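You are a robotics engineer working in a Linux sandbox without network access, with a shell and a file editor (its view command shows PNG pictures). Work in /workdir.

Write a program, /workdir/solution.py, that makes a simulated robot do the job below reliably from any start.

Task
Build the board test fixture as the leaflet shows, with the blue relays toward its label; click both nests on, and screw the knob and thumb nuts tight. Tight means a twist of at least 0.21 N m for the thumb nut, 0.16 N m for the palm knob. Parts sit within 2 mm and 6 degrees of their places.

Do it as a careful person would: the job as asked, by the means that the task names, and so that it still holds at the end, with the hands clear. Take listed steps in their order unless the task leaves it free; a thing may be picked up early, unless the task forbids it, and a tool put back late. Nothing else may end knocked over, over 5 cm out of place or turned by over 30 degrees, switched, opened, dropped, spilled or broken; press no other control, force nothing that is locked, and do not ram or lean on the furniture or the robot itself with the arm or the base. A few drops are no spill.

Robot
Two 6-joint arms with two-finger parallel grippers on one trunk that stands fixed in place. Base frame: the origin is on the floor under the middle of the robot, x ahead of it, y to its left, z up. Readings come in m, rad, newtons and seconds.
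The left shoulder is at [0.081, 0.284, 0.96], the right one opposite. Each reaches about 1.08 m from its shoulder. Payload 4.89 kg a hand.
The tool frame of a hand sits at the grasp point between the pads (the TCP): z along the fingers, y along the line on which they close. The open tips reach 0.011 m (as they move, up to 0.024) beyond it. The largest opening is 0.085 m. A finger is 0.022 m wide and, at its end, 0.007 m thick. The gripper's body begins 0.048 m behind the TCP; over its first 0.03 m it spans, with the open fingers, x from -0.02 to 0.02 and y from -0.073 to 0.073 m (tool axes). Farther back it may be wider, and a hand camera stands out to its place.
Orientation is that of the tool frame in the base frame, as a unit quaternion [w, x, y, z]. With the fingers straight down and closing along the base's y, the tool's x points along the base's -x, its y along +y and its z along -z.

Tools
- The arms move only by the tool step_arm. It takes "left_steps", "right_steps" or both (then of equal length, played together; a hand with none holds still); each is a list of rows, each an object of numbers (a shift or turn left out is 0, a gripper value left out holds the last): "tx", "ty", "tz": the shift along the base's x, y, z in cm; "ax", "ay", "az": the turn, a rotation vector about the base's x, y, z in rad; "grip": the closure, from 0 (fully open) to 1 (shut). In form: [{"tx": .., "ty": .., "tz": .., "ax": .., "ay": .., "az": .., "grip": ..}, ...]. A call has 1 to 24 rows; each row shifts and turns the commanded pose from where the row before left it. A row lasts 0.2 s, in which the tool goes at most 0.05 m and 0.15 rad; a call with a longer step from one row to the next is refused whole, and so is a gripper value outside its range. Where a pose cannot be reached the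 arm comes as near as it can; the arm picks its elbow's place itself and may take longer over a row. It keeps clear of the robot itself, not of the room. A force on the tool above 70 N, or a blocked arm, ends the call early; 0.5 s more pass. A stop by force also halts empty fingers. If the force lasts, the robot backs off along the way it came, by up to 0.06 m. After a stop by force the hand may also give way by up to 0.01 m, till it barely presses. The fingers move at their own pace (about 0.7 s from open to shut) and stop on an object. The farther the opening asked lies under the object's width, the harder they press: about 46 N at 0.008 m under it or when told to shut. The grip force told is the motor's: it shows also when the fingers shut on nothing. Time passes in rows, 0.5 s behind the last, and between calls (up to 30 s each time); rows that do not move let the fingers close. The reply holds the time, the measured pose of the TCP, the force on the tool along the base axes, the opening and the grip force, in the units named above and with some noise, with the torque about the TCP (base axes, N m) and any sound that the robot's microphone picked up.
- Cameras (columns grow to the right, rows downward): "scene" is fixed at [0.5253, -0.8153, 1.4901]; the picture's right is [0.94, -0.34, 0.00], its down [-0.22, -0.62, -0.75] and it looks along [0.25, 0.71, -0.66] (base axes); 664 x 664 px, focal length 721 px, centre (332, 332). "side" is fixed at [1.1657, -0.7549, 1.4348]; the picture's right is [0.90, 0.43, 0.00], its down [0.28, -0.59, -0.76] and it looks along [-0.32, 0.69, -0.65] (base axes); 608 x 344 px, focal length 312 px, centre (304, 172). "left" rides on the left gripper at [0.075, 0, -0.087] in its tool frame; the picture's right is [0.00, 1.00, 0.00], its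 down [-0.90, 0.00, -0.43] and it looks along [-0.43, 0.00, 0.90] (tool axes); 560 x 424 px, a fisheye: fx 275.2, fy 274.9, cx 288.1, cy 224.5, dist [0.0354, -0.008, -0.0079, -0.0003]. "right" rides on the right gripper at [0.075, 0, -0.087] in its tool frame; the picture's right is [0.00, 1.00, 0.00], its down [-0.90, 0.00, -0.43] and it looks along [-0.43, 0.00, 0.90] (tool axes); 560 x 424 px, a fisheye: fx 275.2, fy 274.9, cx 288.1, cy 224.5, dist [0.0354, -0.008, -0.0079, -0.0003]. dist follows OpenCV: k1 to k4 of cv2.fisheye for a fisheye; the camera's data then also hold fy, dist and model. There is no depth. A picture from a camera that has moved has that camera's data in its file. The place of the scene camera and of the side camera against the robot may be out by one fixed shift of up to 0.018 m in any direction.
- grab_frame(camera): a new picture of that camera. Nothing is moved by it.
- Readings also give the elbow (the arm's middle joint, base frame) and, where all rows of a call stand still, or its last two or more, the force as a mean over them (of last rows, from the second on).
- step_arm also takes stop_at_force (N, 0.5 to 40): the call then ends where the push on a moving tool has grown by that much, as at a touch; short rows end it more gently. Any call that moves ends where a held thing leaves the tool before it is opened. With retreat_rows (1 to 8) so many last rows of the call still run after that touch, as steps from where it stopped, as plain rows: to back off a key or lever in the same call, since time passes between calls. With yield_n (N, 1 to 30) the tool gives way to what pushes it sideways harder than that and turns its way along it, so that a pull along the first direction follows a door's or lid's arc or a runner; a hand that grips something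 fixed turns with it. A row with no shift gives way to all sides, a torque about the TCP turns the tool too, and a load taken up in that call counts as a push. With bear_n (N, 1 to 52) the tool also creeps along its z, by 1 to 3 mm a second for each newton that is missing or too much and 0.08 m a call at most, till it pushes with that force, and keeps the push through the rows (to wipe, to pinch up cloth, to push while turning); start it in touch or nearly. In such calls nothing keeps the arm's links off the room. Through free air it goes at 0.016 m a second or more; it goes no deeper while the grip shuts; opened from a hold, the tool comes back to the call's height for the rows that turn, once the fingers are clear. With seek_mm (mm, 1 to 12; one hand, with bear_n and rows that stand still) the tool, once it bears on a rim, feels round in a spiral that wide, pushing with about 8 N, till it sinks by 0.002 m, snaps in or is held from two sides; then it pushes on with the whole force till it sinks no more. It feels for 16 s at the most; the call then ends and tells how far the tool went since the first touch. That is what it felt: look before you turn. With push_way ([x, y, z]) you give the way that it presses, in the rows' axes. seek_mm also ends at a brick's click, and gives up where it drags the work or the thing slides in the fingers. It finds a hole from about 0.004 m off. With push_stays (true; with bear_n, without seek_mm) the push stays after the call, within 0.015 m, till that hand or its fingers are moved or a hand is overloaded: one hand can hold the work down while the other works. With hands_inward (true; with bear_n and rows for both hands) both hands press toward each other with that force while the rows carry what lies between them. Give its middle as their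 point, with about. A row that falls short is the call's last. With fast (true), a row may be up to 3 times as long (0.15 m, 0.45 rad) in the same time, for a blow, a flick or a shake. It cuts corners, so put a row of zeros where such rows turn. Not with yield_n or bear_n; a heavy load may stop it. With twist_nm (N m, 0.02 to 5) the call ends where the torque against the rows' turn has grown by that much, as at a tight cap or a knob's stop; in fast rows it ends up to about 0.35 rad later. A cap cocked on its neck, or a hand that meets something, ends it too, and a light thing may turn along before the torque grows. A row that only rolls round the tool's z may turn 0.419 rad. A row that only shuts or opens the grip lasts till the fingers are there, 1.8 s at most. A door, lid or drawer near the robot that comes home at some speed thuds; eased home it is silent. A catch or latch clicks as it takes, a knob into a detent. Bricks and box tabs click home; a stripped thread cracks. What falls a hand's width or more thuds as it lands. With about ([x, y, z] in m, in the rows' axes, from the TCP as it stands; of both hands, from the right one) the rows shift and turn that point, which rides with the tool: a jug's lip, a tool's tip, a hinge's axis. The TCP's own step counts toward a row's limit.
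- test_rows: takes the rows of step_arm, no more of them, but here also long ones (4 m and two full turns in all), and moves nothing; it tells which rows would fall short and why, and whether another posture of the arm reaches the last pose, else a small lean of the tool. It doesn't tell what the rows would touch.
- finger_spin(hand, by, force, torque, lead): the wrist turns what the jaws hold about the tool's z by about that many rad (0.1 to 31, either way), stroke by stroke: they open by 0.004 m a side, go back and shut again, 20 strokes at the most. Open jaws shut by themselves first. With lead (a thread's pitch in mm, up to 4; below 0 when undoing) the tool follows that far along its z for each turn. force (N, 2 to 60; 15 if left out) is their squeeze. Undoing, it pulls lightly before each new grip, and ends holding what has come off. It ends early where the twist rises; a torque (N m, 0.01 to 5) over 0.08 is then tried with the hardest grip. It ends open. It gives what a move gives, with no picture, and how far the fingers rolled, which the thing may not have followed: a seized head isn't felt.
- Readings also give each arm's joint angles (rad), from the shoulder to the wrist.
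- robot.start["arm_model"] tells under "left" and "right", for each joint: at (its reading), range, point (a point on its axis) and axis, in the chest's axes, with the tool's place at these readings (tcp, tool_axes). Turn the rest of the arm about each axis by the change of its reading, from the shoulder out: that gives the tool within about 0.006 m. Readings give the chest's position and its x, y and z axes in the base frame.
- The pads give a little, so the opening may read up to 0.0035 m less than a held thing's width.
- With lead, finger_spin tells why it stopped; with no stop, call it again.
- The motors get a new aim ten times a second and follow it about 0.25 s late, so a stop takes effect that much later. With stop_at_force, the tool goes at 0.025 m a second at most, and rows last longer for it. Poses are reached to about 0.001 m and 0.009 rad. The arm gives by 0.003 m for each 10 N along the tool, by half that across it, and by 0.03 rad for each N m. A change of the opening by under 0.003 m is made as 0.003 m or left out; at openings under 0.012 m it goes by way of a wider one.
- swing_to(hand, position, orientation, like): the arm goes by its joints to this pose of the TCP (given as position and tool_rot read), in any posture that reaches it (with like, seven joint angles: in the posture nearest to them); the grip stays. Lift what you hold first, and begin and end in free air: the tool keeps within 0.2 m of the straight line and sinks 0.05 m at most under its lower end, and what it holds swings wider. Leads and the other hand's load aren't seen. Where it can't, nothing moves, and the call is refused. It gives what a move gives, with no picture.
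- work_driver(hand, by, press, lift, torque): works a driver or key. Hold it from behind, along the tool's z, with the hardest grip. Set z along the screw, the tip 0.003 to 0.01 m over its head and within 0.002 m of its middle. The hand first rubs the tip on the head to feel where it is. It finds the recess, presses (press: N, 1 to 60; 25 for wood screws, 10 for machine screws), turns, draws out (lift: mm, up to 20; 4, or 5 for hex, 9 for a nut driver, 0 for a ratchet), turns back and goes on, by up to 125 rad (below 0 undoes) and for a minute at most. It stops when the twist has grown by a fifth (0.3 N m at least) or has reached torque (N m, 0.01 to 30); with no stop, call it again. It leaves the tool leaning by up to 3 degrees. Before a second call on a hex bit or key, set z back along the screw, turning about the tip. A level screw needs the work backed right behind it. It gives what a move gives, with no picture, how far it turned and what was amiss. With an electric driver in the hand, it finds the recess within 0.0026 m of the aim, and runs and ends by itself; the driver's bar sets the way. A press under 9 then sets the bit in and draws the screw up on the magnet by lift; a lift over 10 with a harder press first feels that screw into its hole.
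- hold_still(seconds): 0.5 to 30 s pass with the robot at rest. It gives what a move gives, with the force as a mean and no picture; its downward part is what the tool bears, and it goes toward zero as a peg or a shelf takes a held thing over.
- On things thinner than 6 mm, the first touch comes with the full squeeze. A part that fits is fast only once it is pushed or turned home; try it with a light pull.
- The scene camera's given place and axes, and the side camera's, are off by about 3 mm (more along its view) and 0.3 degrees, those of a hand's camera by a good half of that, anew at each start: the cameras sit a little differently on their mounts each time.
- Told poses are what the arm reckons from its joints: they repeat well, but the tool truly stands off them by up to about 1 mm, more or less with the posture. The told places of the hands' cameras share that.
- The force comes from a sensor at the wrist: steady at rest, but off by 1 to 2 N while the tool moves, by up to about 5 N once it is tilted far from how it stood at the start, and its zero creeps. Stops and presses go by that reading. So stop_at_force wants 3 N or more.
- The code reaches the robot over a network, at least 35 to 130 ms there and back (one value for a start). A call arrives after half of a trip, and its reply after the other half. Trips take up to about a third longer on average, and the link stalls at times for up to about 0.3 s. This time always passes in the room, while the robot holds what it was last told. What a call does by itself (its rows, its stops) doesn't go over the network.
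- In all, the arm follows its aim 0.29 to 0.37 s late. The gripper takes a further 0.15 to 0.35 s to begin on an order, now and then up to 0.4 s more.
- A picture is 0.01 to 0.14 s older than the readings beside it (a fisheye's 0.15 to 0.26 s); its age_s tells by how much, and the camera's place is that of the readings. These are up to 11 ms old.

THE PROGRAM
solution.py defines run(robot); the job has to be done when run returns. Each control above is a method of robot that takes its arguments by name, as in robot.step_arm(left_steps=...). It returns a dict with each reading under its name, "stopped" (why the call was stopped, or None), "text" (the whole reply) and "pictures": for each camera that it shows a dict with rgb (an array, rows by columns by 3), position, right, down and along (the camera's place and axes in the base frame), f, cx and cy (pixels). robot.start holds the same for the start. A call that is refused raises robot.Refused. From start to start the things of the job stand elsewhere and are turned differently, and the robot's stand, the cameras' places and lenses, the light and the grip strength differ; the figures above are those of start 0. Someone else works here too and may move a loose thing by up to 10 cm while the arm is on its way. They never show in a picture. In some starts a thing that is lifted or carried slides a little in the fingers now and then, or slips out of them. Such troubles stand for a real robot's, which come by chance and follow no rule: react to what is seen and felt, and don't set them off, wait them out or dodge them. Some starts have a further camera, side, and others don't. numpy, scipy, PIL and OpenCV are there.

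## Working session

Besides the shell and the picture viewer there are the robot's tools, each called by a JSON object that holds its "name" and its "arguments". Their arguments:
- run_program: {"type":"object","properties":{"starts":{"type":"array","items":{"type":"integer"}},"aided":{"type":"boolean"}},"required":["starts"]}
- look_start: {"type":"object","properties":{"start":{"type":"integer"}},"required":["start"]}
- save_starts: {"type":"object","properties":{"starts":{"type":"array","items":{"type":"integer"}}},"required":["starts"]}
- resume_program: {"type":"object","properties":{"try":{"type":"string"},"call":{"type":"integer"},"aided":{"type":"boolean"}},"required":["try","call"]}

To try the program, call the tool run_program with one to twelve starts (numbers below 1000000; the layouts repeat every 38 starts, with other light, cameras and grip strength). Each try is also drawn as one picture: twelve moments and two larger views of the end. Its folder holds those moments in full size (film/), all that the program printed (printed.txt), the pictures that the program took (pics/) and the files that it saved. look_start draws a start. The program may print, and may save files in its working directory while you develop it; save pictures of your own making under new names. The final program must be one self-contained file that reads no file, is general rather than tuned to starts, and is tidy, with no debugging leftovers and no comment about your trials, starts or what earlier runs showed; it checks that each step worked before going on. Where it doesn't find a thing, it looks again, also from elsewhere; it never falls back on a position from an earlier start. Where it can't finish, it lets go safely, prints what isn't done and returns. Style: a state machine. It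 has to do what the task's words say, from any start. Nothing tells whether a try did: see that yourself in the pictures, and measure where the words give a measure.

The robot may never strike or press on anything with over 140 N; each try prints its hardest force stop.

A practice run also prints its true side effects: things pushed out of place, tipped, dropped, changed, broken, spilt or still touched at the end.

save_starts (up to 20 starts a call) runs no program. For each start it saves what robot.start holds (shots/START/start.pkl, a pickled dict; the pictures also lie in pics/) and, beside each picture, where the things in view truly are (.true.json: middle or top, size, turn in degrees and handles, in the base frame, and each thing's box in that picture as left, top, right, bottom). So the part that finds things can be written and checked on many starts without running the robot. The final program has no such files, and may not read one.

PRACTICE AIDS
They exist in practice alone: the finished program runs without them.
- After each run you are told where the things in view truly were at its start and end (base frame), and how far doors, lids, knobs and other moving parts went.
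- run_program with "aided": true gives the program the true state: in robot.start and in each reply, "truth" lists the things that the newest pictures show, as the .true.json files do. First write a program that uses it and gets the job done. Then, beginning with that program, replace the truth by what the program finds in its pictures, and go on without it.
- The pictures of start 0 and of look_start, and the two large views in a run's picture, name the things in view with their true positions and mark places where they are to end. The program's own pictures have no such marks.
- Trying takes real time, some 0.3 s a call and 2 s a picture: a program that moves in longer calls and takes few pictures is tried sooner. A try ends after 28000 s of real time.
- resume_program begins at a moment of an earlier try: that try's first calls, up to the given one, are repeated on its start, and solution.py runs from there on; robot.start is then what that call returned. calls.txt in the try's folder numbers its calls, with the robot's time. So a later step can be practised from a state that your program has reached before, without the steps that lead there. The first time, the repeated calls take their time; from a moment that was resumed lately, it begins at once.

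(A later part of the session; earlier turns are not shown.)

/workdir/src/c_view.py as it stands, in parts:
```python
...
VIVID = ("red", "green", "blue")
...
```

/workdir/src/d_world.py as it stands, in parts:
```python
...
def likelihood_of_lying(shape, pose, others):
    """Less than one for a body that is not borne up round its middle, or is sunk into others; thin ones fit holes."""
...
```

```bash
cd /workdir
cp -r src src_038 && cat src/c_view.py
```

```text
# ---------------------------------------------------------------- pictures

MOUNT = frame(np.array([[0, -0.90283, -0.43], [1, 0, 0], [0, -0.43, 0.90283]]), (0.0748, 0, -0.0872))


# For each paint: hue and its tolerance in degrees, the chroma at which it fades in and out, the least brightness.
PAINTS = {"red": (2, 13, (0.22, 0.4, 2, 3), 0), "orange": (28, 14, (0.17, 0.33, 2, 3), 0),
          "brass": (64, 17, (0.19, 0.32, 2, 3), 0), "beige": (65, 22, (0.11, 0.16, 0.27, 0.33), 0.75),
          "cream": (65, 40, (0.03, 0.055, 0.14, 0.2), 0.6), "green": (145, 40, (0.12, 0.26, 2, 3), 0),
          "blue": (244, 28, (0.15, 0.28, 2, 3), 0), "slate": (230, 45, (0.025, 0.05, 0.16, 0.24), 0),
          "metal": (0, 360, (-2, -1, 0.05, 0.11), 0.65), "card": (50, 14, (0.2, 0.3, 2, 3), 0)}
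VIVID = ("red", "green", "blue")


def sample(image, pixels):
    """Bilinear look-up of an image at an array of (column, row) pairs."""
    grid = pixels.reshape(len(pixels), -1, 2).astype(np.float32)
    values = cv2.remap(image, grid, None, cv2.INTER_LINEAR, borderMode=cv2.BORDER_REPLICATE)
    return values.reshape(pixels.shape[:-1] + image.shape[2:])


class View:
    """One picture of a hand camera, with its colours taken relative to the bench's grey."""

    def __init__(self, hand, picture, tool, mount, width, cast=None, load=()):
        self.hand, self.picture, self.tool, self.width = hand, picture, tool, width
        self.pose = tool @ mount
        self.eye = self.pose[:3, 3]
        self.riders = [(hand_shape(width), tool), *((shape, tool @ pose) for shape, pose in load)]
        self.focal = np.array([picture["f"], picture["fy"]])
        self.centre = np.array([picture["cx"], picture["cy"]])
        self.angles = np.linspace(0, 1.45, 300)
        self.radii = self.angles * np.polyval([*picture["dist"][::-1], 1], self.angles ** 2)
        self.rgb = np.asarray(picture["rgb"])
        self.size = np.array(self.rgb.shape[1::-1])
        self.open = self._open_area()
        patches = cv2.resize(self.rgb.astype(np.float32) + 2, tuple(self.size // 4), interpolation=cv2.INTER_AREA)
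        usable = cv2.resize(self.open * 1.0, tuple(self.size // 4), interpolation=cv2.INTER_AREA) > 0.99
        self.cast = commonest_cast(patches[usable]) if cast is None else cast
        light = cv2.resize(bench_light(patches / self.cast, usable), tuple(self.size))
        red, green, blue = cv2.split(((self.rgb + 2.0) / self.cast / light[..., None]).astype(np.float32))
        self.contrast = cv2.merge([(red + green + blue) / 3, red - green, green - blue])
        grey, warm, yellow = cv2.split(cv2.GaussianBlur(self.contrast, (0, 0), 0.8))
        self.brightness = grey + np.maximum(np.maximum(2 * warm + yellow, yellow - warm), -warm - 2 * yellow) / 3
        self.chroma, self.hue = cv2.cartToPolar(warm, yellow, angleInDegrees=True)
        self.chroma /= self.brightness + 0.08
        self.paints = {}

    def _open_area(self):
        """The pixels inside the lens's circle that the hand and its load do not cover."""
        columns, rows = np.meshgrid(*map(np.arange, self.size))
        inside = np.hypot(columns - self.centre[0], rows - self.centre[1]) < 1.04 * self.focal[0]
        return inside & (cv2.dilate(self.drawn(self.riders), np.ones((5, 5))) == 0)

    def project(self, points):
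        local = (points - self.eye) @ self.pose[:3, :3]
        off_axis = np.hypot(local[..., 0], local[..., 1]) + 1e-12
        radius = np.interp(np.arctan2(off_axis, local[..., 2]), self.angles, self.radii)
        return self.centre + self.focal * local[..., :2] * (radius / off_axis)[..., None]

    def rays(self, pixels):
        flat = (pixels - self.centre) / self.focal
        angle = np.interp(np.linalg.norm(flat, axis=-1, keepdims=True), self.radii, self.angles)
        return np.concatenate([unit(flat) * np.sin(angle), np.cos(angle)], -1) @ self.pose[:3, :3].T

    def at_height(self, pixels, height):
        rays = self.rays(pixels)
        return self.eye + rays * (height - self.eye[2]) / np.minimum(rays[..., 2:], -1e-3)

    def in_frame(self, pixels, border=4):
        inside = ((pixels > border) & (pixels < self.size - 1 - border)).all(-1)
        return inside & (np.linalg.norm(pixels - self.centre, axis=-1) < 1.04 * self.focal[0] - border)

    def shows(self, points):
        pixels = self.project(points)
        cells = np.clip(np.rint(pixels).astype(int), 0, self.size - 1)
        return self.in_frame(pixels) & self.open[cells[..., 1], cells[..., 0]]

    def scale(self, point):
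        """Pixels for each metre at a point."""
        return self.focal[0] / np.linalg.norm(point - self.eye)

    def drawn(self, bodies, ink=lambda paint: 1, corner=(0, 0), zoom=1, canvas=None):
        """Draws the solids of some (shape, pose) from far to near, each in the ink of its paint."""
        canvas = np.zeros(self.size[::-1], np.uint8) if canvas is None else canvas
        solids = [(apply(pose, solid.patches), solid.paint) for shape, pose in bodies for solid in shape.solids]
        for patches, paint in sorted(solids, key=lambda solid: solid[0][0, -1, 2] + solid[0][0, 0, 2]):
            for pixels in np.rint((self.project(patches) - corner) * zoom * 8).astype(np.int32):
                cv2.fillConvexPoly(canvas, cv2.convexHull(pixels), ink(paint), shift=3)
        return canvas

    def hits(self, shape, pose, others, rays):
        """What rays meet first among a body (index 0), the hand with its load, and other bodies."""
        riders = [rider for rider in self.riders if rider[0] is not shape]
        return first_hits([(shape, pose), *riders, *others], self.eye, rays)

    def paint(self, name):
        """How much each pixel looks like a paint, from 0 to 255."""
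        if name not in self.paints:
            self.paints[name] = (self._likeness(name) * 255).astype(np.uint8)
        return self.paints[name]

    def _likeness(self, name):
        if name == "black":
            return ramp(self.brightness, 0.72, 0.52) * ramp(self.chroma, 0.17, 0.11)
        if name == "white":
            return self._small_and_white()
        if name == "grey":
            return ramp(self.contrast[..., 2] / self.brightness, 0.1, -0.1)
        if name == "light":
            return ramp(self.brightness, 0.4, 1.6)
        if name == "edge":
            return ramp(cv2.morphologyEx(self.brightness, cv2.MORPH_GRADIENT, np.ones((5, 5))), 0.06, 0.25)
        if name == "print":
            busy, papery = (cv2.blur(self.paint(cue) * self.open, (31, 31)) / 255 for cue in ("edge", "cream"))
            marked = ramp(8 * self.chroma + np.abs(self.brightness - 1), 0.3, 0.5)
            return marked * ramp(busy, 0.1, 0.3) * ramp(papery, 0.1, 0.25)
        hue, tolerance, chroma, least = PAINTS[name]
        return (ramp(np.abs((self.hue - hue + 180) % 360 - 180), 1.3 * tolerance, 0.7 * tolerance)
                * np.interp(self.chroma, chroma, (0, 1, 1, 0)) * ramp(self.brightness, least - 0.15, least + 0.1))

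    def _small_and_white(self):
        """Bright pixels, apart from those that share the tint of a wide bright surface round them."""
        bright = ramp(self.brightness + 3 * self.chroma, 1.14, 1.36) * ramp(self.chroma, 0.14, 0.1)
        window = (int(0.06 * self.focal[0] / max(self.eye[2] - BENCH - 0.05, 0.1)),) * 2
        tint = cv2.GaussianBlur(self.chroma * np.sin(self.hue * DEG), (0, 0), 1.2)
        share = cv2.blur(bright, window) + 1e-3
        unlike = np.abs(tint - cv2.blur(bright * tint, window) / share)
        return bright * np.maximum(ramp(share, 0.25, 0.13), ramp(unlike, 0.004, 0.013))


def commonest_cast(colours):
    """The commonest colour, scaled to a green of one."""
    logs = np.log(colours)
    tones = np.c_[(logs[:, ::2] - logs[:, 1:2]) / 0.02, logs[:, 1] / 0.4]
    alike = np.abs(tones[::97, None] - tones[None]).max(-1) < 1
    return np.median((colours / colours[:, 1:2])[alike[alike.sum(1).argmax()]], axis=0)


def bench_light(colours, usable):
    """How bright the bench is, or would be, at each place of a picture."""
    grey = colours.mean(-1)
    neutral = usable * (ramp(np.ptp(colours, axis=-1) / grey, 0.05, 0.02) + 1e-3)
    counts, levels = np.histogram(np.log(grey), 40, (np.log(45), np.log(215)), weights=neutral)
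    usual = np.exp(levels[np.convolve(counts, np.hanning(9), "same").argmax()] + 0.02)
    weight = neutral * ramp(np.abs(np.log(grey / usual)), 0.4, 0.25)
    return (cv2.GaussianBlur(weight * grey, (0, 0), 8) + 0.03 * usual) / (cv2.GaussianBlur(weight, (0, 0), 8) + 0.03)


# ---------------------------------------------------------------- fitting a shape to pictures

def seen_edges(view, shape, pose, others):
    """The edge points that a view shows: index, paint on either side, and weight."""
    points = apply(pose, shape.points)
    to_eye = unit(apply(inverse(pose), view.eye) - shape.points)
    front_a, front_b = (shape.face_a * to_eye).sum(1), (shape.face_b * to_eye).sum(1)
    outline = front_a * front_b < 0
    inner = (shape.sharp | shape.marked) & (np.minimum(front_a, front_b) > 0.2)
    index = np.flatnonzero((outline | inner) & view.in_frame(view.project(points)))
    pixels, normals = edge_pixels(view, shape, pose, index)
    rays = view.rays(np.concatenate([pixels, pixels - 2 * normals, pixels + 2 * normals]))
    hits = view.hits(shape, pose, others, rays)
    depth, paint, owner = (values.reshape(3, -1) for values in hits)
    distance = np.linalg.norm(points[index] - view.eye, axis=1)
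    crowded = ((owner[1:] > 0) & (depth[1:] < distance - 4 * MM)).any(0)
    seen = (depth[0] > distance - 0.6 * MM) & ~crowded
    paint = np.where((owner[1:] == 0) & (paint[1] != paint[2]), paint[1:], "")
    weight = np.where((paint != "").any(0) | shape.marked[index], 1.0, 0.3)
    seen &= (hits[1].reshape(3, -1)[1:] != UNTRACKED).all(0) | (owner[1:] > 0).any(0)
    return index[seen], paint[:, seen], weight[seen]


def edge_pixels(view, shape, pose, index):
    points = shape.points[index]
    pixels = view.project(apply(pose, points))
    along = unit(view.project(apply(pose, points + 1e-4 * shape.along[index])) - pixels)
    return pixels, along[:, ::-1] * (1, -1)


def edge_offsets(view, pixels, normals, paints, reach):
    """How far along its normal each edge lies in the picture, and how plain it is there."""
    half = int(2 * reach) + 4
    steps = np.arange(-half, half + 1) * 0.5
    line = pixels[:, None] + steps[:, None] * normals[:, None]
    beside = (normals[:, ::-1] * (1, -1))[:, None]
    profile = sum(sample(view.contrast, line + k * beside) for k in (-1, 0, 1)) / 3
    change = profile[:, 4:] + profile[:, 3:-1] - profile[:, 1:-3] - profile[:, :-4]
    slope = np.linalg.norm(change, axis=-1)[:, 1:-1] / 3
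    likeness = np.zeros(line.shape[:2])
    for side, sign in zip(paints, (1, -1)):
        for name in set(side) - {""}:
            likeness[side == name] += sign / 255 * sample(view.paint(name), line[side == name])
    agrees = np.clip(likeness[:, :-8] - likeness[:, 8:], -0.2, 1)
    before, here, after = slope[:, :-2], slope[:, 1:-1], slope[:, 2:]
    steps = steps[4:-4]
    plain = here ** 2 / (here ** 2 + 0.025 ** 2) * ((here >= before) & (here > after))
    merit = plain * here ** 0.3 * (0.35 + agrees) * np.exp(-0.7 * (steps / reach) ** 2)
    best = np.arange(len(pixels)), merit.argmax(1)
    bend = np.minimum(before[best] + after[best] - 2 * here[best], -1e-6)
    return steps[best[1]] + np.clip(0.25 * (before[best] - after[best]) / bend, -0.3, 0.3), plain[best]


def leeway(shifts, turns, axes=np.eye(3)):
    """The weight of a prior pose that may be off by so many mm and degrees along given axes."""
    basis = np.kron(np.eye(2), axes)
    spread = np.r_[np.multiply(shifts, MM), np.multiply(turns, DEG)]
    return basis @ np.diag(spread ** -2.0) @ basis.T


FREE = leeway((20, 20, 20), (30, 30, 30))
LEVEL = leeway((20, 20, 0.5), (0.1, 0.1, 30))


def fit(shape, pose, views, prior=LEVEL, search=4 * MM, others=(), anchor=None):
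    """Moves a pose until the shape's edges lie on the pictures' edges."""
    anchor = pose if anchor is None else anchor
    edges, bloom = {}, 0.0
    for stage, share in enumerate((1, 0.7, 0.45, 0.25, 0.1, 0)):
        rows, offsets, weights, tolerances = [], [], [], []
        for view in views:
            if stage % 2 == 0:
                edges[view] = seen_edges(view, shape, pose, others)
            index, paints, weight = edges[view]
            if len(index) < 3:
                continue
            reach = np.clip(share * search * view.scale(pose[:3, 3]), 1.5, 40)
            pixels, normals = edge_pixels(view, shape, pose, index)
            offset, plain = edge_offsets(view, pixels, normals, paints, reach)
            points = apply(pose, shape.points[index])
            pull = ((view.project(points[:, None] + 1e-5 * np.eye(3)) - pixels[:, None])
                    * normals[:, None]).sum(-1) / 1e-5
            outward = (paints[0] != "") * 1.0 - (paints[1] != "")
            rows.append(np.c_[pull, np.cross(points - pose[:3, 3], pull), outward])
            offsets.append(offset - bloom * outward)
            weights.append(weight * plain * min(1, 60 / weight.sum()) / 0.5 ** 2)
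            tolerances.append(np.full(len(index), 0.2 + 0.25 * reach))
        if not rows:
            break
        rows, offsets, weights, tolerances = map(np.concatenate, (rows, offsets, weights, tolerances))
        stiffness = np.pad(prior, (0, 1))
        stiffness[6, 6] = 0.15 ** -2 if share < 0.2 else 1e6
        back, step = np.r_[gap(pose, anchor), -bloom], np.zeros(7)
        for slack in (3, 2, 1, 1):
            weighted = rows.T * weights / (1 + ((offsets - rows @ step) / (slack * tolerances)) ** 2) ** 2
            step = np.linalg.solve(weighted @ rows + stiffness, weighted @ offsets + stiffness @ back)
        pose, bloom = nudged(pose, step), bloom + step[6]
    return pose


def match(shape, pose, views, others=()):
    """How well the pictures bear out a pose, from 0 to 1, by its edges and by its paints."""
    scores, weights, seen = [(0, 0)], [1e-9], 0
    for view in views:
        index, paints, weight = seen_edges(view, shape, pose, others)
        if len(index) >= 6:
            offset, plain = edge_offsets(view, *edge_pixels(view, shape, pose, index), paints, 3)
            spread = 0.7 + 0.15 * MM * view.scale(pose[:3, 3])
            edges = np.average(plain * np.exp(-0.5 * (offset / spread) ** 2), weights=weight)
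            scores.append((edges, paint_overlap(view, shape, pose, others)))
            weights.append(np.sqrt(weight.sum()) * view.scale(pose[:3, 3]))
            seen += len(index) / len(views)
    return np.sqrt(np.prod(np.average(scores, 0, weights)) * ramp(seen, 0, 14))


def paint_overlap(view, shape, pose, others):
    """The share of a body that shows its paints, less what spills over its outline."""
    outline = view.project(apply(pose, shape.corners))
    rim = 0.2 * np.ptp(outline, axis=0).max()
    pixels = np.stack(np.meshgrid(*np.linspace(outline.min(0) - rim, outline.max(0) + rim, 26).T), -1).reshape(-1, 2)
    pixels = pixels[view.in_frame(pixels)]
    _, paints, owner = view.hits(shape, pose, others, view.rays(pixels))
    shown = spilt = 0
    for name in set(paints[owner == 0]):
        likeness = sample(view.paint(name), pixels) / 255
        shown += likeness[(owner == 0) & (paints == name)].sum()
        around = (owner < 0) | (owner > 0) & (paints != name) & (name in VIVID)
        spilt += likeness[around].sum() * (name != "metal") * np.mean(paints[owner == 0] == name)
    return shown / ((owner == 0).sum() + 0.7 * spilt + 1e-9)
```

```bash
cd /workdir && cat src/h_job.py
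```

```text
# ---------------------------------------------------------------- the job

# Where the hands first look for the leaflet: x, y and heading of the left hand, then of the right.
LOOKOUTS = (((0.5, 0.28, 0), (0.55, -0.5, -0.3)), ((0.66, 0.17, -0.3), (0.7, -0.2, 0)),
            ((0.6, 0.25, 0.4), (0.62, -0.38, -0.7)), ((0.5, 0.1, 0), (0.45, -0.3, -0.2)))
# Where a thing that is looked at lies in the tool's axes; searches also give the columns and rows of their grid.
SEARCHES = ((5, 2, (0.05, 0.03, 0.19)), (9, 4, (0.03, 0, 0.11)))
CLOSE_UPS = ((0.025, 0.04, 0.085), (0.025, -0.04, 0.085))
ROUND_ABOUT = ((0.03, 0.07, 0.15), (0.03, -0.07, 0.15), (0.1, 0, 0.13), (-0.01, 0, 0.12))
MOST_SETBACKS, MOST_SETBACKS_IN_ALL = 16, 90
SNUG_TWIST, EASED, SLACK = 0.2, 2.2, 7.0


class Job:
    """A state machine: each state does one step, checks it, and returns the next state."""

    def __init__(self, robot):
        self.arms, self.world = Arms(robot), World()
        self.hand = self.kind = self.part = self.plan = self.seat = self.last_seen = None
        self.holding = self.shaken = self.lost = self.finished = False
        self.views, self.shunned, self.missed, self.unsearched = [], [], [], []
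        self.free_thread = self.setbacks = self.setbacks_in_all = 0

    def run(self):
        state = self.find_bench
        while state and self.patience() > -12:
            try:
                state = state()
            except Exception as trouble:
                print(f"{state.__name__}: {trouble}")
                self.setbacks, self.setbacks_in_all = self.setbacks + 1, self.setbacks_in_all + 1
                state = self.recover
        missing = [kind.name for kind in STEPS for _ in self.world.free_seats(kind)]
        print("The fixture is built." if self.finished else "Not done: " + ", ".join([*missing, "tightening the nuts"]))

    def patience(self):
        return min(MOST_SETBACKS - self.setbacks, MOST_SETBACKS_IN_ALL - self.setbacks_in_all)

    # ------------------------------------------------------------ states: finding

    def find_bench(self):
        for lookout in LOOKOUTS:
            self.arms.play({hand: self.arms.path(hand, [tool_pose((x, y, 1.06), heading) @ turn(-0.4 * Y)] * 3)
                            for hand, (x, y, heading) in zip(HANDS, lookout)})
            self.views += [self.arms.look(hand) for hand in HANDS]
            if len(self.views) > 2:
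                self.world.find_furniture(self.views)
                if match(LEAFLET, self.world.leaflet, self.views) > 0.38:
                    return self.survey
        return None

    def survey(self):
        world = self.world
        for spot in self.bench_spots(5, 2):
            self.views += self.peek(spot, (0.02, 0, 0.21))
        for index, view in enumerate(self.views):
            self.views[index] = self.arms.develop(view.hand, view.picture, view.tool, view.width)
        world.find_furniture(self.views)
        world.scenery = [(LEAFLET, world.leaflet), *find_cartons(self.views, world.top)]
        world.update(self.views, KINDS.values())
        return self.choose

    def choose(self):
        """Picks the next part, first of all one that has fallen on the fixture."""
        world, kind = self.world, self.world.due
        if kind is not self.kind:
            self.kind, self.shunned, self.missed, self.unsearched, self.setbacks = kind, [], [], [], 0
        if self.patience() <= 0:
            return self.withdraw
        if self.lost:
            return self.follow
        if not world.base or kind and not world.all(kind):
            return self.search
        if not kind:
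            return self.level
        self.part = max(world.all(kind), key=lambda part: (min(part.score, CERTAIN) + 0.1 * world.on_fixture(part)
                                                           - 0.06 * self.failures(part)))
        return self.audit if self.shaken and not world.on_fixture(self.part) else self.study

    def follow(self):
        """Looks round the place where a part went missing."""
        self.lost = False
        self.scan([(self.last_seen, offset) for offset in ROUND_ABOUT], lambda: not self.world.lacks(self.kind))
        return self.choose

    def search(self):
        """Looks over all the bench, outward from where a part last went missing, and then again from lower down."""
        world = self.world
        if not self.unsearched:
            start = self.bench_spots(1, 1)[0] if self.last_seen is None else self.last_seen
            for columns, rows, offset in SEARCHES:
                spots = sorted(self.bench_spots(columns, rows), key=lambda spot: np.linalg.norm(spot - start))
                self.unsearched += [(spot, offset) for spot in spots]
        if self.scan(self.unsearched, lambda: world.base and (self.holding or not self.kind or world.all(self.kind))):
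            return self.carry if self.holding else self.choose
        self.setbacks += MOST_SETBACKS // 3
        raise Setback("nothing found")

    def study(self):
        """Looks closely at the chosen part and its neighbours, and plans how to move it."""
        world, kind, spot = self.world, self.kind, self.part.middle
        draft = plan_move(world, self.part, self.shunned)
        world.forget(self.part)
        misses = sum(np.linalg.norm(missed - spot) < 0.025 for missed in self.missed)
        world.update(self.close_ups(spot, [draft.hand] if draft else HANDS, first=misses), [kind], spot)
        world.try_pose(kind, self.part.pose, self.views)
        part = min(world.all(kind), key=lambda part: np.linalg.norm(part.middle - spot), default=None)
        if not world.base or not part or np.linalg.norm(part.middle - spot) > 0.025:
            self.setbacks += 0.5
            self.missed.append(spot)
            self.last_seen, self.lost = spot, self.part.score > CERTAIN and world.lacks(kind)
            return self.choose
        part.pose = with_faces_told(kind.shape, part.pose, self.part.pose, self.views)
        self.part, seat = part, world.seat_under(part)
        if seat is not None and part.score > CERTAIN:
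            return self.fasten(seat, (inverse(world.base.pose @ seat) @ part.pose)[2, 3])
        attempt, by_way_of_bench = self.failures(part) % 4, self.shaken and kind.long
        self.shaken = world.on_fixture(part)
        self.plan = (attempt < 2 and not by_way_of_bench and plan_move(world, part, self.shunned)
                     or plan_move(world, part, self.shunned, righting=0.05 if attempt or self.shaken else 1))
        return self.grasp if self.plan and attempt < 3 else self.push

    # ------------------------------------------------------------ states: moving a part

    def grasp(self):
        plan, part, arms = self.plan, self.part, self.arms
        shape, others = part.kind.shape, self.world.bodies(part)
        self.shunned.append(plan.pick)
        arms.jaws(plan.hand, plan.opening)
        self.travel(plan.hand, raised(plan.pick, 0.035))
        views, own = [*self.views, self.look()], part.pose[:3, :3]
        spin = 0.01 if part.kind.symmetry == ROUND else 3
        pose = fit(shape, part.pose, views, leeway((2, 2, 1), (0.3, 0.3, spin), own), 3 * MM, others)
        pose = fit(shape, pose, views[-1:], leeway((0.4, 0.4, 0.05), (0.01, 0.01, 0.01)), 2 * MM, others)
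        if match(shape, pose, views[-1:], others) < 0.4 * part.score:
            self.last_seen = part.middle
            raise Setback(f"the {part.kind.name} has moved")
        pick = pose @ inverse(part.pose) @ plan.pick
        self.go(raised(pick, 0.03), pick, stride=0.01, stop_at_force=6)
        arms.expect_at(plan.hand, pick, 3.5 * MM)
        arms.jaws(plan.hand, plan.grip.width - 10 * MM)
        if abs(arms.width(plan.hand) - plan.grip.width) > 3.5 * MM:
            raise Setback(f"the fingers missed the {part.kind.name}")
        plan.hold = shift((inverse(arms.tool(plan.hand)) @ pick)[:3, 3] * (1, 0, 1)) @ plan.hold
        self.world.forget(part)
        self.holding = True
        if self.go(raised(arms.aim[plan.hand], 0.03), stride=0.01, stop_at_force=12):
            self.holding = False
            self.world.things.append(part)
            raise Setback(f"the {part.kind.name} is stuck")
        return self.carry if plan.goal.seat is not None else self.set_down

    def push(self):
        """Pushes a part that cannot be gripped toward the open, with the tips of the shut fingers."""
        hand, *course = plan_push(self.world, self.part, self.shunned)
        self.shunned.append(shift(self.part.middle))
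        if not hand:
            raise Setback(f"no way to get at the {self.kind.name}")
        start, end, way = course
        self.shunned.append(start)
        self.arms.jaws(hand, 0)
        self.travel(hand, start)
        self.go(end, stride=5 * MM, stop_at_force=9)
        self.rise()
        self.part.pose = shift(way / 2) @ self.part.pose
        self.setbacks += 0.5
        return self.choose

    def carry(self):
        """Brings the part beside its seat, to see the fixture as it now stands, and then over it."""
        world, kind = self.world, self.kind
        if not world.base:
            return self.search
        if not self.aim_at(seat_goals(world, kind)):
            return self.set_down
        hover = self.over_goal((kind.lead_in + 15) * MM)
        inward = np.sign(hover[:3, 1] @ (ARM_AXIS[self.hand] - hover[:3, 3])) or 1
        self.cross(self.hand, hover @ shift(Y * inward * (0.7 * kind.shape.radius + 0.015)))
        self.views = [self.look()]
        if not self.track_base(self.views, 7 * MM):
            return self.search
        self.travel(self.hand, self.over_goal((kind.lead_in + 5) * MM))
        self.views.append(self.look())
        return self.insert if self.track_base(self.views, 2.5 * MM) else self.search

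    def insert(self):
        """Lowers the part onto its seat, and feels for the seat if it stops too high."""
        kind, rest = self.kind, self.kind.rest * MM
        highest = max(rest, min(place_lifts(Space(self.world), self.plan, self.plan.goal))) + 2.2 * MM
        self.go(self.over_goal((kind.lead_in + 2) * MM))
        for _ in range(3):
            if not self.lower(self.height_over_goal() - rest, 5 if kind.twist else 8):
                raise Setback(f"the {kind.name} met no seat")
            if self.height_over_goal() < highest:
                return self.push_home if kind.clicks else self.release
            self.arms.bear(self.hand, 12, seek_mm=3.5)
            self.expect_held()
            if kind.drop > 5:
                highest = max(highest, (kind.lead_in - 8) * MM)
        raise Setback(f"the {kind.name} does not go in")

    def push_home(self):
        for force in (18, 28, 36):
            if not self.has_clicked():
                self.arms.bear(self.hand, force)
        return self.release

    def release(self):
        height = self.height_over_goal()
        self.let_go()
        self.world.things.append(self.part)
        return self.fasten(self.plan.goal.seat, height)

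    def set_down(self):
        """Stands the held part on a free place of the bench."""
        part, near = self.part, self.plan.goal.pose[:3, 3]
        self.cross(self.hand, self.arms.aim[self.hand])
        self.look()
        if not self.aim_at(bench_goals(self.world, Space(self.world), part.kind, near)):
            raise Setback(f"no place for the {part.kind.name}")
        self.world.unsafe.append(self.plan.goal.pose[:3, 3])
        self.travel(self.hand, self.over_goal(10 * MM))
        self.world.unsafe.pop()
        self.lower(10 * MM, 4)
        self.let_go(-self.arms.aim[self.hand][:3, 2] * max(0.03, part.kind.shape.radius))
        part.pose = self.plan.goal.pose
        self.world.things.append(part)
        self.setbacks += 0.5
        return self.choose

    # ------------------------------------------------------------ states: fastening

    def fasten(self, seat, height):
        """Chooses the state that follows once a part stands at some height over its seat."""
        self.seat, self.free_thread = seat, height - 1.4 * MM
        self.part.pose = self.world.base.pose @ seat
        if self.kind.clicks and not self.has_clicked():
            return self.press_on
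        return self.screw if self.kind.twist else self.check

    def press_on(self):
        """Presses a nest's rim down with the finger tips until it clicks."""
        plan = plan_move(self.world, self.part, [])
        if not plan:
            raise Setback("no way to press on the nest")
        self.arms.jaws(plan.hand, plan.grip.width - 11 * MM)
        self.travel(plan.hand, raised(plan.pick, 0.025))
        self.lower(0.015, 8)
        for force in (25, 40, 52):
            if not self.has_clicked():
                self.arms.bear(self.hand, force)
        self.rise(0.04 * Z)
        if not self.has_clicked():
            self.setbacks += 2
            raise Setback("the nest does not click")
        return self.check

    def screw(self):
        """Spins a knob or nut down its free thread; the nuts are tightened once both are on."""
        with self.turning(self.kind, self.seat) as part:
            part.spin(self.free_thread)
            if len(self.kind.places) == 1 and not part.tighten():
                raise Setback(f"the {self.kind.name} does not stay tight")
        return self.check

    def check(self):
        """Looks whether the part sits in its place."""
        self.world.forget(self.part)
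        self.world.assemble([*self.world.fitted, (self.kind, self.seat)])
        self.confirm(self.kind, self.seat, [self.look()])
        return self.choose

    def audit(self):
        """Looks whether a mishap has knocked anything out of its seat, as long as no plate holds it there."""
        world = self.world
        if world.fitted and not any(kind.long for kind, _ in world.fitted):
            views = self.close_ups(world.base.middle, HANDS, first=len(CLOSE_UPS), count=3)
            if not self.track_base(views, 7 * MM):
                return self.search
            for kind, seat in world.fitted:
                self.confirm(kind, seat, views)
        self.shaken = False
        return self.choose

    def level(self):
        """Runs one nut down till it bears and eases it, so that the plates cannot tip far under the other one."""
        with self.turning(*self.world.fitted[-1]) as nut:
            nut.drive(SNUG_TWIST)
            nut.ease(EASED)
        return self.tighten

    def tighten(self):
        """Tightens the other nut, and then each in turn, feeling whether it stays tight."""
        with self.turning(*self.world.fitted[-2]) as nut:
            nut.ease(EASED)
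            nut.drive(nut.kind.twist + TWIST_RESERVE / 2)
        held = []
        for kind, seat in reversed(self.world.fitted[-2:]):
            with self.turning(kind, seat) as nut:
                held.append(nut.tighten())
        self.finished = all(held)
        self.setbacks += MOST_SETBACKS // 4
        return self.withdraw if self.finished or self.patience() <= 2 else self.slacken

    def slacken(self):
        """Frees nuts that have jammed before both were tight."""
        for kind, seat in self.world.fitted[-2:]:
            with self.turning(kind, seat) as nut:
                nut.ease(SLACK)
        return self.level

    # ------------------------------------------------------------ states: troubles and the end

    def recover(self):
        """Backs the hand off upward, and has a part that it still holds put down."""
        self.shaken = True
        if self.hand and not self.holding and self.arms.reading[self.hand + "_grasp_force"] > 5:
            self.arms.jaws(self.hand, self.arms.width(self.hand) + 8 * MM)
        if self.patience() < -3:
            return self.withdraw
        if self.hand:
            self.cross(self.hand, raised(self.arms.aim[self.hand], 0.02))
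        if not self.world.scenery:
            return self.find_bench
        return self.set_down if self.holding else self.choose

    def withdraw(self):
        """Takes the hand clear; a part that it still holds is first lowered until it rests on something."""
        if self.holding:
            self.lower(self.arms.aim[self.hand][2, 3] - BENCH, 5)
            self.let_go()
        self.cross(self.hand, PARKED[self.hand])
        return None

    # ------------------------------------------------------------ moves

    def go(self, *goals, **options):
        stopped = self.arms.move(self.hand, *goals, **options)
        if "leant on" in self.arms.reading["text"]:
            self.world.berth = min(self.world.berth + 0.012, 0.1)
        self.expect_held()
        return stopped

    def expect_held(self):
        """Notices a lost part and notes where to look for it."""
        slipped = "left the tool" in (self.arms.reading["stopped"] or "")
        if self.holding and (slipped or self.arms.width(self.hand) < self.plan.grip.width - 5 * MM):
            self.holding, self.lost, self.unsearched = False, True, []
            self.last_seen = np.r_[self.arms.tool(self.hand)[:2, 3], BENCH + 0.02]
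            self.shunned.pop()
            raise Setback(f"the {self.part.kind.name} slipped out")

    def cross(self, hand, goal):
        """Takes a hand over everything to above a pose, with the other hand out of its way."""
        if hand != self.hand and goal is not PARKED[hand]:
            self.cross(OTHER[hand], PARKED[OTHER[hand]])
        self.hand = hand
        bodies = [(hand_shape(round(self.arms.width(hand), 2)), frame()), *self.load()]
        outline = np.vstack([apply(pose, cloud(shape, 0.02)) for shape, pose in bodies])
        route = Space(self.world).route(hand, self.arms.aim[hand], goal, outline)
        for leg in route[:1], route[1:]:
            if np.abs(gap(self.arms.aim[hand], leg[-1])).max() > 2 * MM:
                self.go(*leg)
                self.arms.expect_at(hand, leg[-1])

    def travel(self, hand, goal):
        self.cross(hand, goal)
        if np.abs(gap(self.arms.aim[hand], goal)[:3]).max() > MM:
            self.go(goal, stride=0.02, stop_at_force=8)
            self.arms.expect_at(hand, goal)

    def lower(self, distance, force):
        """Goes straight down, a little farther than needed, and tells whether the tool met something."""
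        return self.go(raised(self.arms.aim[self.hand], -distance - 9 * MM), stride=3 * MM, stop_at_force=force)

    def rise(self, by=0.03 * Z):
        self.go(within_reach(self.hand, shift(by) @ self.arms.aim[self.hand]), stride=0.01)

    def let_go(self, retreat=0.03 * Z):
        self.arms.jaws(self.hand, self.plan.release)
        self.holding = False
        self.rise(retreat)

    def aim_at(self, goals):
        """Chooses among goals for the part as it now lies in the hand."""
        plan = cheapest(Space(self.world), self.part.kind, [replace(self.plan, cost=0, taken=True)], goals)
        self.plan = plan or self.plan
        return plan

    def over_goal(self, height):
        goal = self.plan.goal
        if goal.seat is not None:
            goal.pose = self.world.base.pose @ goal.seat
        return raised(goal.pose, height) @ inverse(self.plan.hold)

    def height_over_goal(self):
        return self.arms.tool(self.hand)[2, 3] - self.over_goal(0)[2, 3]

    def has_clicked(self):
        return self.arms.clicks > sum(kind.clicks for kind, _ in self.world.fitted)

    @contextmanager
    def turning(self, kind, seat):
        """Sets the open fingers round a knob or nut, and takes them off it afterwards."""
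        base = self.world.base.pose
        hand, stroke = plan_stroke(self.world, kind, seat)
        self.arms.jaws(hand, kind.grips[0].width + 9 * MM)
        self.travel(hand, raised(stroke[0], 0.03))
        if not self.track_base([self.look()], 3 * MM):
            raise Setback("the fixture has moved")
        turning = Turning(self.arms, hand, kind, self.world.base.pose @ inverse(base) @ stroke)
        self.go(raised(turning.poses[0], 0.025), turning.poses[0], stride=0.01, stop_at_force=6)
        self.arms.expect_at(hand, turning.poses[0], 2.5 * MM)
        yield turning
        turning.open()
        self.rise()

    # ------------------------------------------------------------ looks

    def load(self):
        return [(self.part.kind.shape, self.plan.hold)] if self.holding else []

    def look(self):
        """Takes a picture, and sees in it how a held part lies in the fingers."""
        view = self.arms.look(self.hand, self.load())
        if self.holding:
            self.plan.hold = seen_in_hand(self.part.kind, self.plan.hold, view, self.world.bodies())
        return view

    def peek(self, target, offset, hands=HANDS, earlier=()):
        """A list with the view of a target, or an empty one if no hand gets a view of it."""
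        found = Space(self.world).viewpoint([self.hand] if self.holding else hands, target, offset, earlier)
        if not found:
            return []
        if not self.holding and self.arms.width(found[0]) < OPEN - MM:
            self.cross(found[0], self.arms.aim[found[0]])
            self.arms.jaws(found[0], OPEN)
        self.cross(*found)
        return [self.look()]

    def close_ups(self, spot, hands, first=0, count=2):
        """Some views of a spot, from the first viewpoints that can be reached."""
        self.views = []
        for offset in np.roll(CLOSE_UPS + ROUND_ABOUT, -first, axis=0):
            if len(self.views) < count:
                self.views += self.peek(spot, offset, hands, self.views)
        return self.views

    def scan(self, stations, found):
        """Works off a list of places to look at until what is missing is found, and tells whether it was."""
        views = []
        while stations:
            views = views[-2:] + self.peek(*stations.pop(0), earlier=views[-2:])
            self.world.update(views, [self.kind] * (not self.holding))
            if found():
                return True
        return False

    def confirm(self, kind, seat, views):
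        """Looks closer at a fitted part that views leave in doubt, and counts it as loose if it is not in its seat."""
        world, spot = self.world, apply(self.world.base.pose @ seat, kind.shape.middle)
        if not world.sits(kind, seat, views, 0.55):
            views = self.close_ups(spot, HANDS)
            if not self.track_base(views, 3 * MM) or not world.sits(kind, seat, views, 0.33):
                world.assemble([done for done in world.fitted if done[1] is not seat])
                self.last_seen, self.lost, self.unsearched = spot, True, []
                raise Setback(f"the {kind.name} is not in its place")

    def track_base(self, views, search):
        """Refits the fixture; forgets it if it is no longer there."""
        base = self.world.base
        shape, others = base.kind.shape, self.world.bodies(base)
        base.pose = fit(shape, aligned(base.pose, Z, Z), views, leeway((5, 5, 1), (0.2, 0.2, 2)), search, others)
        if match(shape, base.pose, views, others) < 0.4:
            self.world.forget(base)
        return self.world.base

    def bench_spots(self, columns, rows):
        """Points that cover the bench, in a zigzag from left to right."""
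        across, back = (np.arange(columns) + 0.5) / columns * 1.1 - 0.55, (np.arange(rows) + 0.5) / rows * 0.48 - 0.33
        return [apply(self.world.top, np.array([x, y, 0])) for k, x in enumerate(across) for y in back[::(-1) ** k]]

    def failures(self, part):
        reach = 0.01 + part.kind.shape.radius / 2
        return sum(np.linalg.norm((pick[:3, 3] - part.middle)[:2]) < reach for pick in self.shunned)


def run(robot):
    Job(robot).run()
```

```bash
cd /workdir && cat dev/harness.py dev/ed.py
```

```text
"""Logs states; used by dev solution.py and for offline replay."""
import lib,time,traceback
from lib import *
from rec import Rec,read
def lean(t): return np.arccos(np.clip(-t[2,2],-1,1))/DEG
def short(p): return f"{p.hand[0]} c{total_cost(p):.1f} lean{lean(p.pick):.0f}/{lean(p.goal.pose@inverse(p.hold)):.0f} g{(p.opening-p.grip.width)*500:.0f}/{(p.release-p.grip.width)*500:.0f}{' RELAY' if p.goal.seat is None else ''}" if p else 'NONE'
def r1(v): return np.round(v,1).tolist()
OPT={}
STATES='find_bench survey choose search study drag push grasp carry insert push_home release set_down press_on screw check audit follow level tighten slacken recover withdraw'.split()
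def snap(J,R,name):
    W=J.world;A=J.arms;P=J.plan
    th=lambda t:t and (t.kind.name,t.pose,t.score,t.sharpness)
    d=dict(n=R.n,state=name,leaflet=W.leaflet,top=W.top,cartons=[b[0].solids[0].rings for b in W.scenery[1:]],things=[th(t) for t in W.things],fitted=[(k.name,p) for k,p in W.fitted],
      part=th(J.part),kind=J.kind and J.kind.name,plan=P and (P.hand,P.grip.__dict__,P.hold,P.pick,P.cost,P.opening,P.goal.__dict__,P.release),
      arms={k:v for k,v in A.__dict__.items() if k not in('robot','reading','told_mounts') and not callable(v)},tm={h:[np.median(v,0)]*5 if v else [] for h,v in A.told_mounts.items()},
      job={k:v for k,v in J.__dict__.items() if k not in('arms','world','kind','part','plan','views') and not callable(v)},views=[getattr(v,'n',0) for v in J.views])
    with open('snaps.pkl','ab') as f: pickle.dump(d,f)
def snaps(run,start):
    from rec import folder
    f=open(folder(run,start)+'/snaps.pkl','rb');L=[]
    while True:
        try: L.append(pickle.load(f))
        except EOFError: return L
def restore(J,d):
    W=J.world;K={k.name:k for k in KINDS.values()};W.leaflet=d['leaflet'];W.top=d.get('top',W.leaflet@shift(-.13*Y))
    W.scenery=[(LEAFLET,W.leaflet)]+[(Shape([Solid(r/MM,'card')]),d.get('top',W.leaflet)) for r in d['cartons']]
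    W.things=[Thing(K[t[0]],*t[1:]) for t in d['things']]
    if d['fitted']:
        W.assemble([(K[k],p) for k,p in d['fitted']])
    J.kind=K.get(d['kind']);t=d['part']
    J.part=t and next((x for x in W.things if np.array_equal(x.pose,t[1])),Thing(K[t[0]],*t[1:]))
    if d['plan']:
        p=d['plan'];g=Grip.__new__(Grip);g.__dict__=p[1];J.plan=Plan(p[0],g,*p[2:6],Goal(**p[6]),p[7])
    J.arms.__dict__.update(d['arms']);J.arms.told_mounts=d['tm'];J.__dict__.update(d['job'])
def at_call(run,start,n,state=None,out=sys.stdout):
    """A Job as it stood at the last state that began at or before call n, on the recorded replies."""
    d=[d for d in snaps(run,start) if d['n']<=n and state in(None,d['state'])][-1]
    R=Replay(run,start,9999);J=make(R,out);restore(J,d);R.n=d['n']
    J.arms.reading=[r for c,k,r in R.L[:R.n+1] if c!='grab_frame'][-1]
    def view(i,load=()):
        keep=R.n,J.arms.reading;R.n=i-1;J.arms.reading=[r for c,k,r in R.L[:i] if c!='grab_frame'][-1]
        v=J.arms.look(R.L[i][1]['camera'],load);R.n,J.arms.reading=keep;return v
    J.view=view;J.pics=lambda a,b:[i for i in range(a,min(b+1,len(R.L))) if R.L[i][0]=='grab_frame']
    J.views=[view(i) for i in d['views'][-3:] if i];J.state=d['state']
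    return J
def make(R,out):
    J=Job(R);t0=time.process_time();T0=time.time()
    def log(*a): print(f'[{R.n}]',*a,file=out,flush=True)
    J.log=log
    def vs(k,pose):
        T=[t for t in getattr(R,'truth',[]) if t['name'].split()[-1]==k.name.split()[-1] and (k.name.split()[-1]!='plate' or t['name']==k.name)];m=apply(pose,k.shape.middle)
        if not T: return ''
        t=min(T,key=lambda t:np.linalg.norm(m-t['centre']));d=(m-t['centre'])*1e3;tilt=np.arccos(np.clip(pose[2,2],-1,1))/DEG
        if np.abs(d).max()>40 and k.name in('nest','thumb nut'): return ''
        if k.reversible and abs(180-tilt-t['tilt'])<abs(tilt-t['tilt']): tilt=180-tilt
        return ('ERR' if np.abs(d).max()>2.5 or abs(tilt-t['tilt'])>4 else 'err')+f"({d[0]:.0f},{d[1]:.0f},{d[2]:.0f};{tilt:.0f}/{t['tilt']})"
    def wrap(name):
        f=getattr(J,name)
        def g():
            J.state=name
            if isinstance(R,Rec): snap(J,R,name)
            try: n=f()
            except Setback as e: log(name,'SETBACK',e,(J.arms.reading['stopped'] or '')[:90]);raise
            except Exception as e: log(name,'CRASH',traceback.format_exc()[-700:]);raise
            x=''
            if name=='survey': x=[(t.kind.name.split()[-1],round(float(t.score),2)) for t in J.world.things if t.score<CERTAIN],len(J.world.things),r1(J.world.top[:2,3]*1e3)
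            if name=='study': x=f'{J.kind.name} {r1(J.part.middle*1e3)} up{J.part.pose[2,2]:.2f} s{J.part.score:.2f} {short(J.plan) if n.__name__=="grasp" else ""} {vs(J.part.kind,J.part.pose)} cpu{time.process_time()-t0:.0f} t{J.arms.reading["time"]:.0f} real{(time.time()-T0)/60:.0f}'
            if name=='choose' and J.kind and J.kind.name==OPT.get('stop'): n=J.withdraw
            if name=='study' and OPT.get('quick') and J.kind.twist: Turning.spin=lambda s,d:s.turn(40,6,.0033);Turning.tighten=lambda s:True
            if name=='choose' and OPT.get('quick') and not J.kind: n=J.withdraw
            if name in('insert','push_home'): x=f'h{J.height_over_goal()*1e3:.1f} clicks{J.arms.clicks}'
            if x or name in('search','follow','audit','recover','set_down','press_on','push','withdraw','slacken'): log(name,'>',n and n.__name__,x,[(r1(t.middle*1e3),round(float(t.score),2)) for t in J.world.all(J.kind) if t.sharpness<1100 or t.score<.65] if name in('search','follow') else '')
            return n
        g.__name__=name;setattr(J,name,g)
    for s in STATES:
        if hasattr(J,s): wrap(s)
    def after(obj,name,fn):
        f=getattr(obj,name)
        def g(*a,**k):
            b=J.world.base and J.world.base.pose
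            r=f(*a,**k);fn(r,b,*a,**k);return r
        setattr(obj,name,g)
    after(J,'track_base',lambda r,b,*a:log('  base',r and r1(mm(gap(b,r.pose)))))
    after(J.arms,'bear',lambda r,b,h,f,**k:log('  SEEK' if k else '  bear',f,J.plan and r1(mm(gap(J.over_goal(0),J.arms.tool(h)))),J.arms.reading.get('heard')))
    after(J,'lower',lambda r,b,*a:log('  lower',bool(r),J.plan and r1(mm(gap(J.over_goal(0),J.arms.tool(J.hand))))))
    def sat(r,b,k,seat,V,least):
        W=J.world;O=[(BASE,b),*((d.shape,b@p) for d,p in W.fitted if p is not seat)]
        log('  sits' if r and least>.4 else '  SITS',bool(r),k.name,len(V),round(match(k.shape,b@seat,V,O),2),'empty',[round(float(match(k.shape,b@p,V,W.bodies())),2) for p in W.free_seats(k)],vs(k,b@seat))
    after(J.world,'sits',sat)
    if not hasattr(Turning,'_turn'): Turning._turn,Turning._open=Turning.turn,Turning.open
    def tturn(T,steps,*a,**k):
        r=T._turn(steps,*a,**k);T.__dict__.setdefault('tr',[]).append(('' if steps==1 else '<' if steps==-1 else f'[{steps}{"!"*bool(r)}]')+f'{T.twist()*100:.0f}');J.T=lambda:T;return r
    Turning.turn=tturn
    def rose(r,b,*a):
        T=getattr(J,'T',lambda:None)()
        if T and not OPT.get('quick'): log('  turn',J.state,T.kind.name.split()[-1],f'L{lean(T.poses[0]):.0f} n{T.turned}',' '.join(T.tr[-18:]))
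        J.T=lambda:None
    after(J,'rise',rose)
    after(J.arms,'call',lambda r,b,*a,**k:(J.arms.reading.get('heard') not in(None,'snap') and log('  HEARD',J.arms.reading.get('heard')),[log('  SHORT',J.state,v,x*('leant' in x)) for x,v in J.arms.reading.items() if 'out of reach' in x or 'leant' in x]))
    after(J.arms,'look',lambda r,*a:setattr(r,'n',R.n))
    if not hasattr(lib,'_sih'): lib._sih=lib.seen_in_hand
    lib.seen_in_hand=lib._sih
    after(lib,'seen_in_hand',lambda r,b,k,h,v,o:log('  hold',r1(mm(gap(h,r))),round(match(k.shape,v.tool@r,[v],o),2),vs(k,v.tool@r)))
    return J
def run(robot):
    for st,o in OPT.get('special',{}).items():
        if os.getcwd().endswith(f'_start{st}'): OPT.clear();OPT.update(o);break
    J=make(Rec(robot),open('log.txt','w'));J.log(os.getcwd()[-14:],list(OPT))
    if 'resume' in OPT:
        run,start,n=OPT['resume'];d=[d for d in snaps(run,start) if d['n']==n][0];restore(J,d);J.find_bench=getattr(J,d['state']);J.setbacks=0
    if 'drop' in OPT: sabotage(J,np.random.default_rng(int(robot.start['left_position'][0]*1e4)))
    if 'flip' in OPT: flipper(J,np.random.default_rng(int(robot.start['left_position'][0]*1e4)+1))
    J.run()
    if OPT.get('probe') and J.finished:
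        for kind,seat in J.world.fitted[-3:]:
            J.state='PROBE'
            with J.turning(kind,seat) as T:
                for k in range(9):
                    T.turn(-1)
                    if T.twist()<-.45: break
                T.drive(.45)
def sabotage(J,rng):
    """Dev only: opens the jaws somewhere on a carry, to practise picking dropped parts up."""
    play=J.arms.play;seen={}
    def f(paths,**k):
        key=len(J.world.fitted);h=J.hand
        if J.state=='carry' and J.holding:
            if key not in seen: seen[key]=rng.random()<OPT['drop'].get(J.kind.name,OPT['drop'].get('*',0))
            P=paths[h];far=np.linalg.norm((P[-1]-J.arms.aim[h])[:2,3])
            if seen[key] and far>.015 and (rng.random()<.75 or np.linalg.norm((P[-1]-J.over_goal(0))[:2,3])<.005):
                seen[key]=False;cut=min(rng.integers(1,len(P)-1)+2,24);rows=[J.arms._row(h,p,1) for p in P[:cut]]
                rows[max(len(rows)-3,0)]['grip']=max(0,1-(J.plan.grip.width+.012)/OPEN)
                J.arms.call('step_arm',**{h+'_steps':rows});J.log('  DROP',J.kind.name,r1(J.arms.tool(h)[:3,3]*1e3))
                return J.arms.jaws(h,J.plan.grip.width-.01)
        return play(paths,**k)
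    J.arms.play=f
def flipper(J,rng):
    """Dev only: turns parts upside down on the bench first, to practise righting them."""
    study=J.study;real=lib.bench_goals;left={}
    def bad(W,sp,k,near,r=1):
        spot=min(real(W,sp,k,near),key=lambda g:g.cost).pose[:3,3]*(1,1,0)+BENCH*Z
        tips=[180*X]+[a*x for a in(100,135) for x in(X,-X,Y,-Y)]
        return [Goal(shift(spot)@turn(Z*y*DEG)@tipped(k.shape,t*DEG),cost=(180-abs(t.sum()))/2+3*rng.random()) for t in tips for y in range(0,360,30)]
    def g():
        lib.bench_goals=real;n=study();k=J.kind
        if k.name not in left: left[k.name]=3*(rng.random()<OPT['flip'].get(k.name,0))
        if left[k.name] and n.__name__ in('grasp','push'):
            J.setbacks=0;J.shunned=[]
            if J.part.pose[2,2]<-.7: left[k.name]=0;J.log('  FLIPPED',k.name);return n
            lib.bench_goals=bad;p=plan_move(J.world,J.part,[],1);left[k.name]-=1
            if p: J.plan=p;J.log('  FLIPPING',short(p),round(p.goal.pose[2,2],2));return J.grasp
            lib.bench_goals=real
        return n
    g.__name__='study';J.study=g
class End(BaseException): pass
class Replay:
    class Refused(Exception): pass
    def __init__(s,run,start,upto): s.L=read(run,start);s.start=s.L[0][2];s.n=0;s.upto=min(upto,len(s.L)-1)
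    def __getattr__(s,name):
        def call(**k):
            if s.n>=s.upto: raise End
            s.n+=1
            if s.L[s.n][0]!=name: print('diverged at',s.n);raise End
            s.truth=s.L[s.n][2].get('truth') or [];return s.L[s.n][2]
        return call
def replay(run,start,upto,out=None):
    J=make(Replay(run,start,upto),out or open('/dev/null','w'))
    try: J.run()
    except End: pass
    return J
import glob
def sub(a,b,n=1):
    fs=[f for f in sorted(glob.glob('/workdir/src/*.py')) if a in open(f).read()]
    c=sum(open(f).read().count(a) for f in fs)
    if c!=n: print('!!! COUNT',c,repr(a[:70]));return
    for f in fs: s=open(f).read();open(f,'w').write(s.replace(a,b))
def fn(name,new):
    """Replaces a function or method by name."""
    import ast
    hits=[]
    for f in sorted(glob.glob('/workdir/src/*.py')):
        s=open(f).read();T=ast.parse(s)
        for top in T.body:
            for n in [top]+(top.body if isinstance(top,ast.ClassDef) else []):
                if isinstance(n,(ast.FunctionDef,ast.ClassDef)) and name in(n.name,f'{top.name}.{n.name}'): hits.append((f,s,n))
    if len(hits)!=1: print('!!! HITS',len(hits),name);return
    f,s,n=hits[0];L=s.split('\n');a=min([n.lineno]+[d.lineno for d in n.decorator_list])-1
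    L[a:n.end_lineno+(0 if new else 1 if n.col_offset else 2)]=new.strip('\n').split('\n') if new else []
    open(f,'w').write('\n'.join(L))
```

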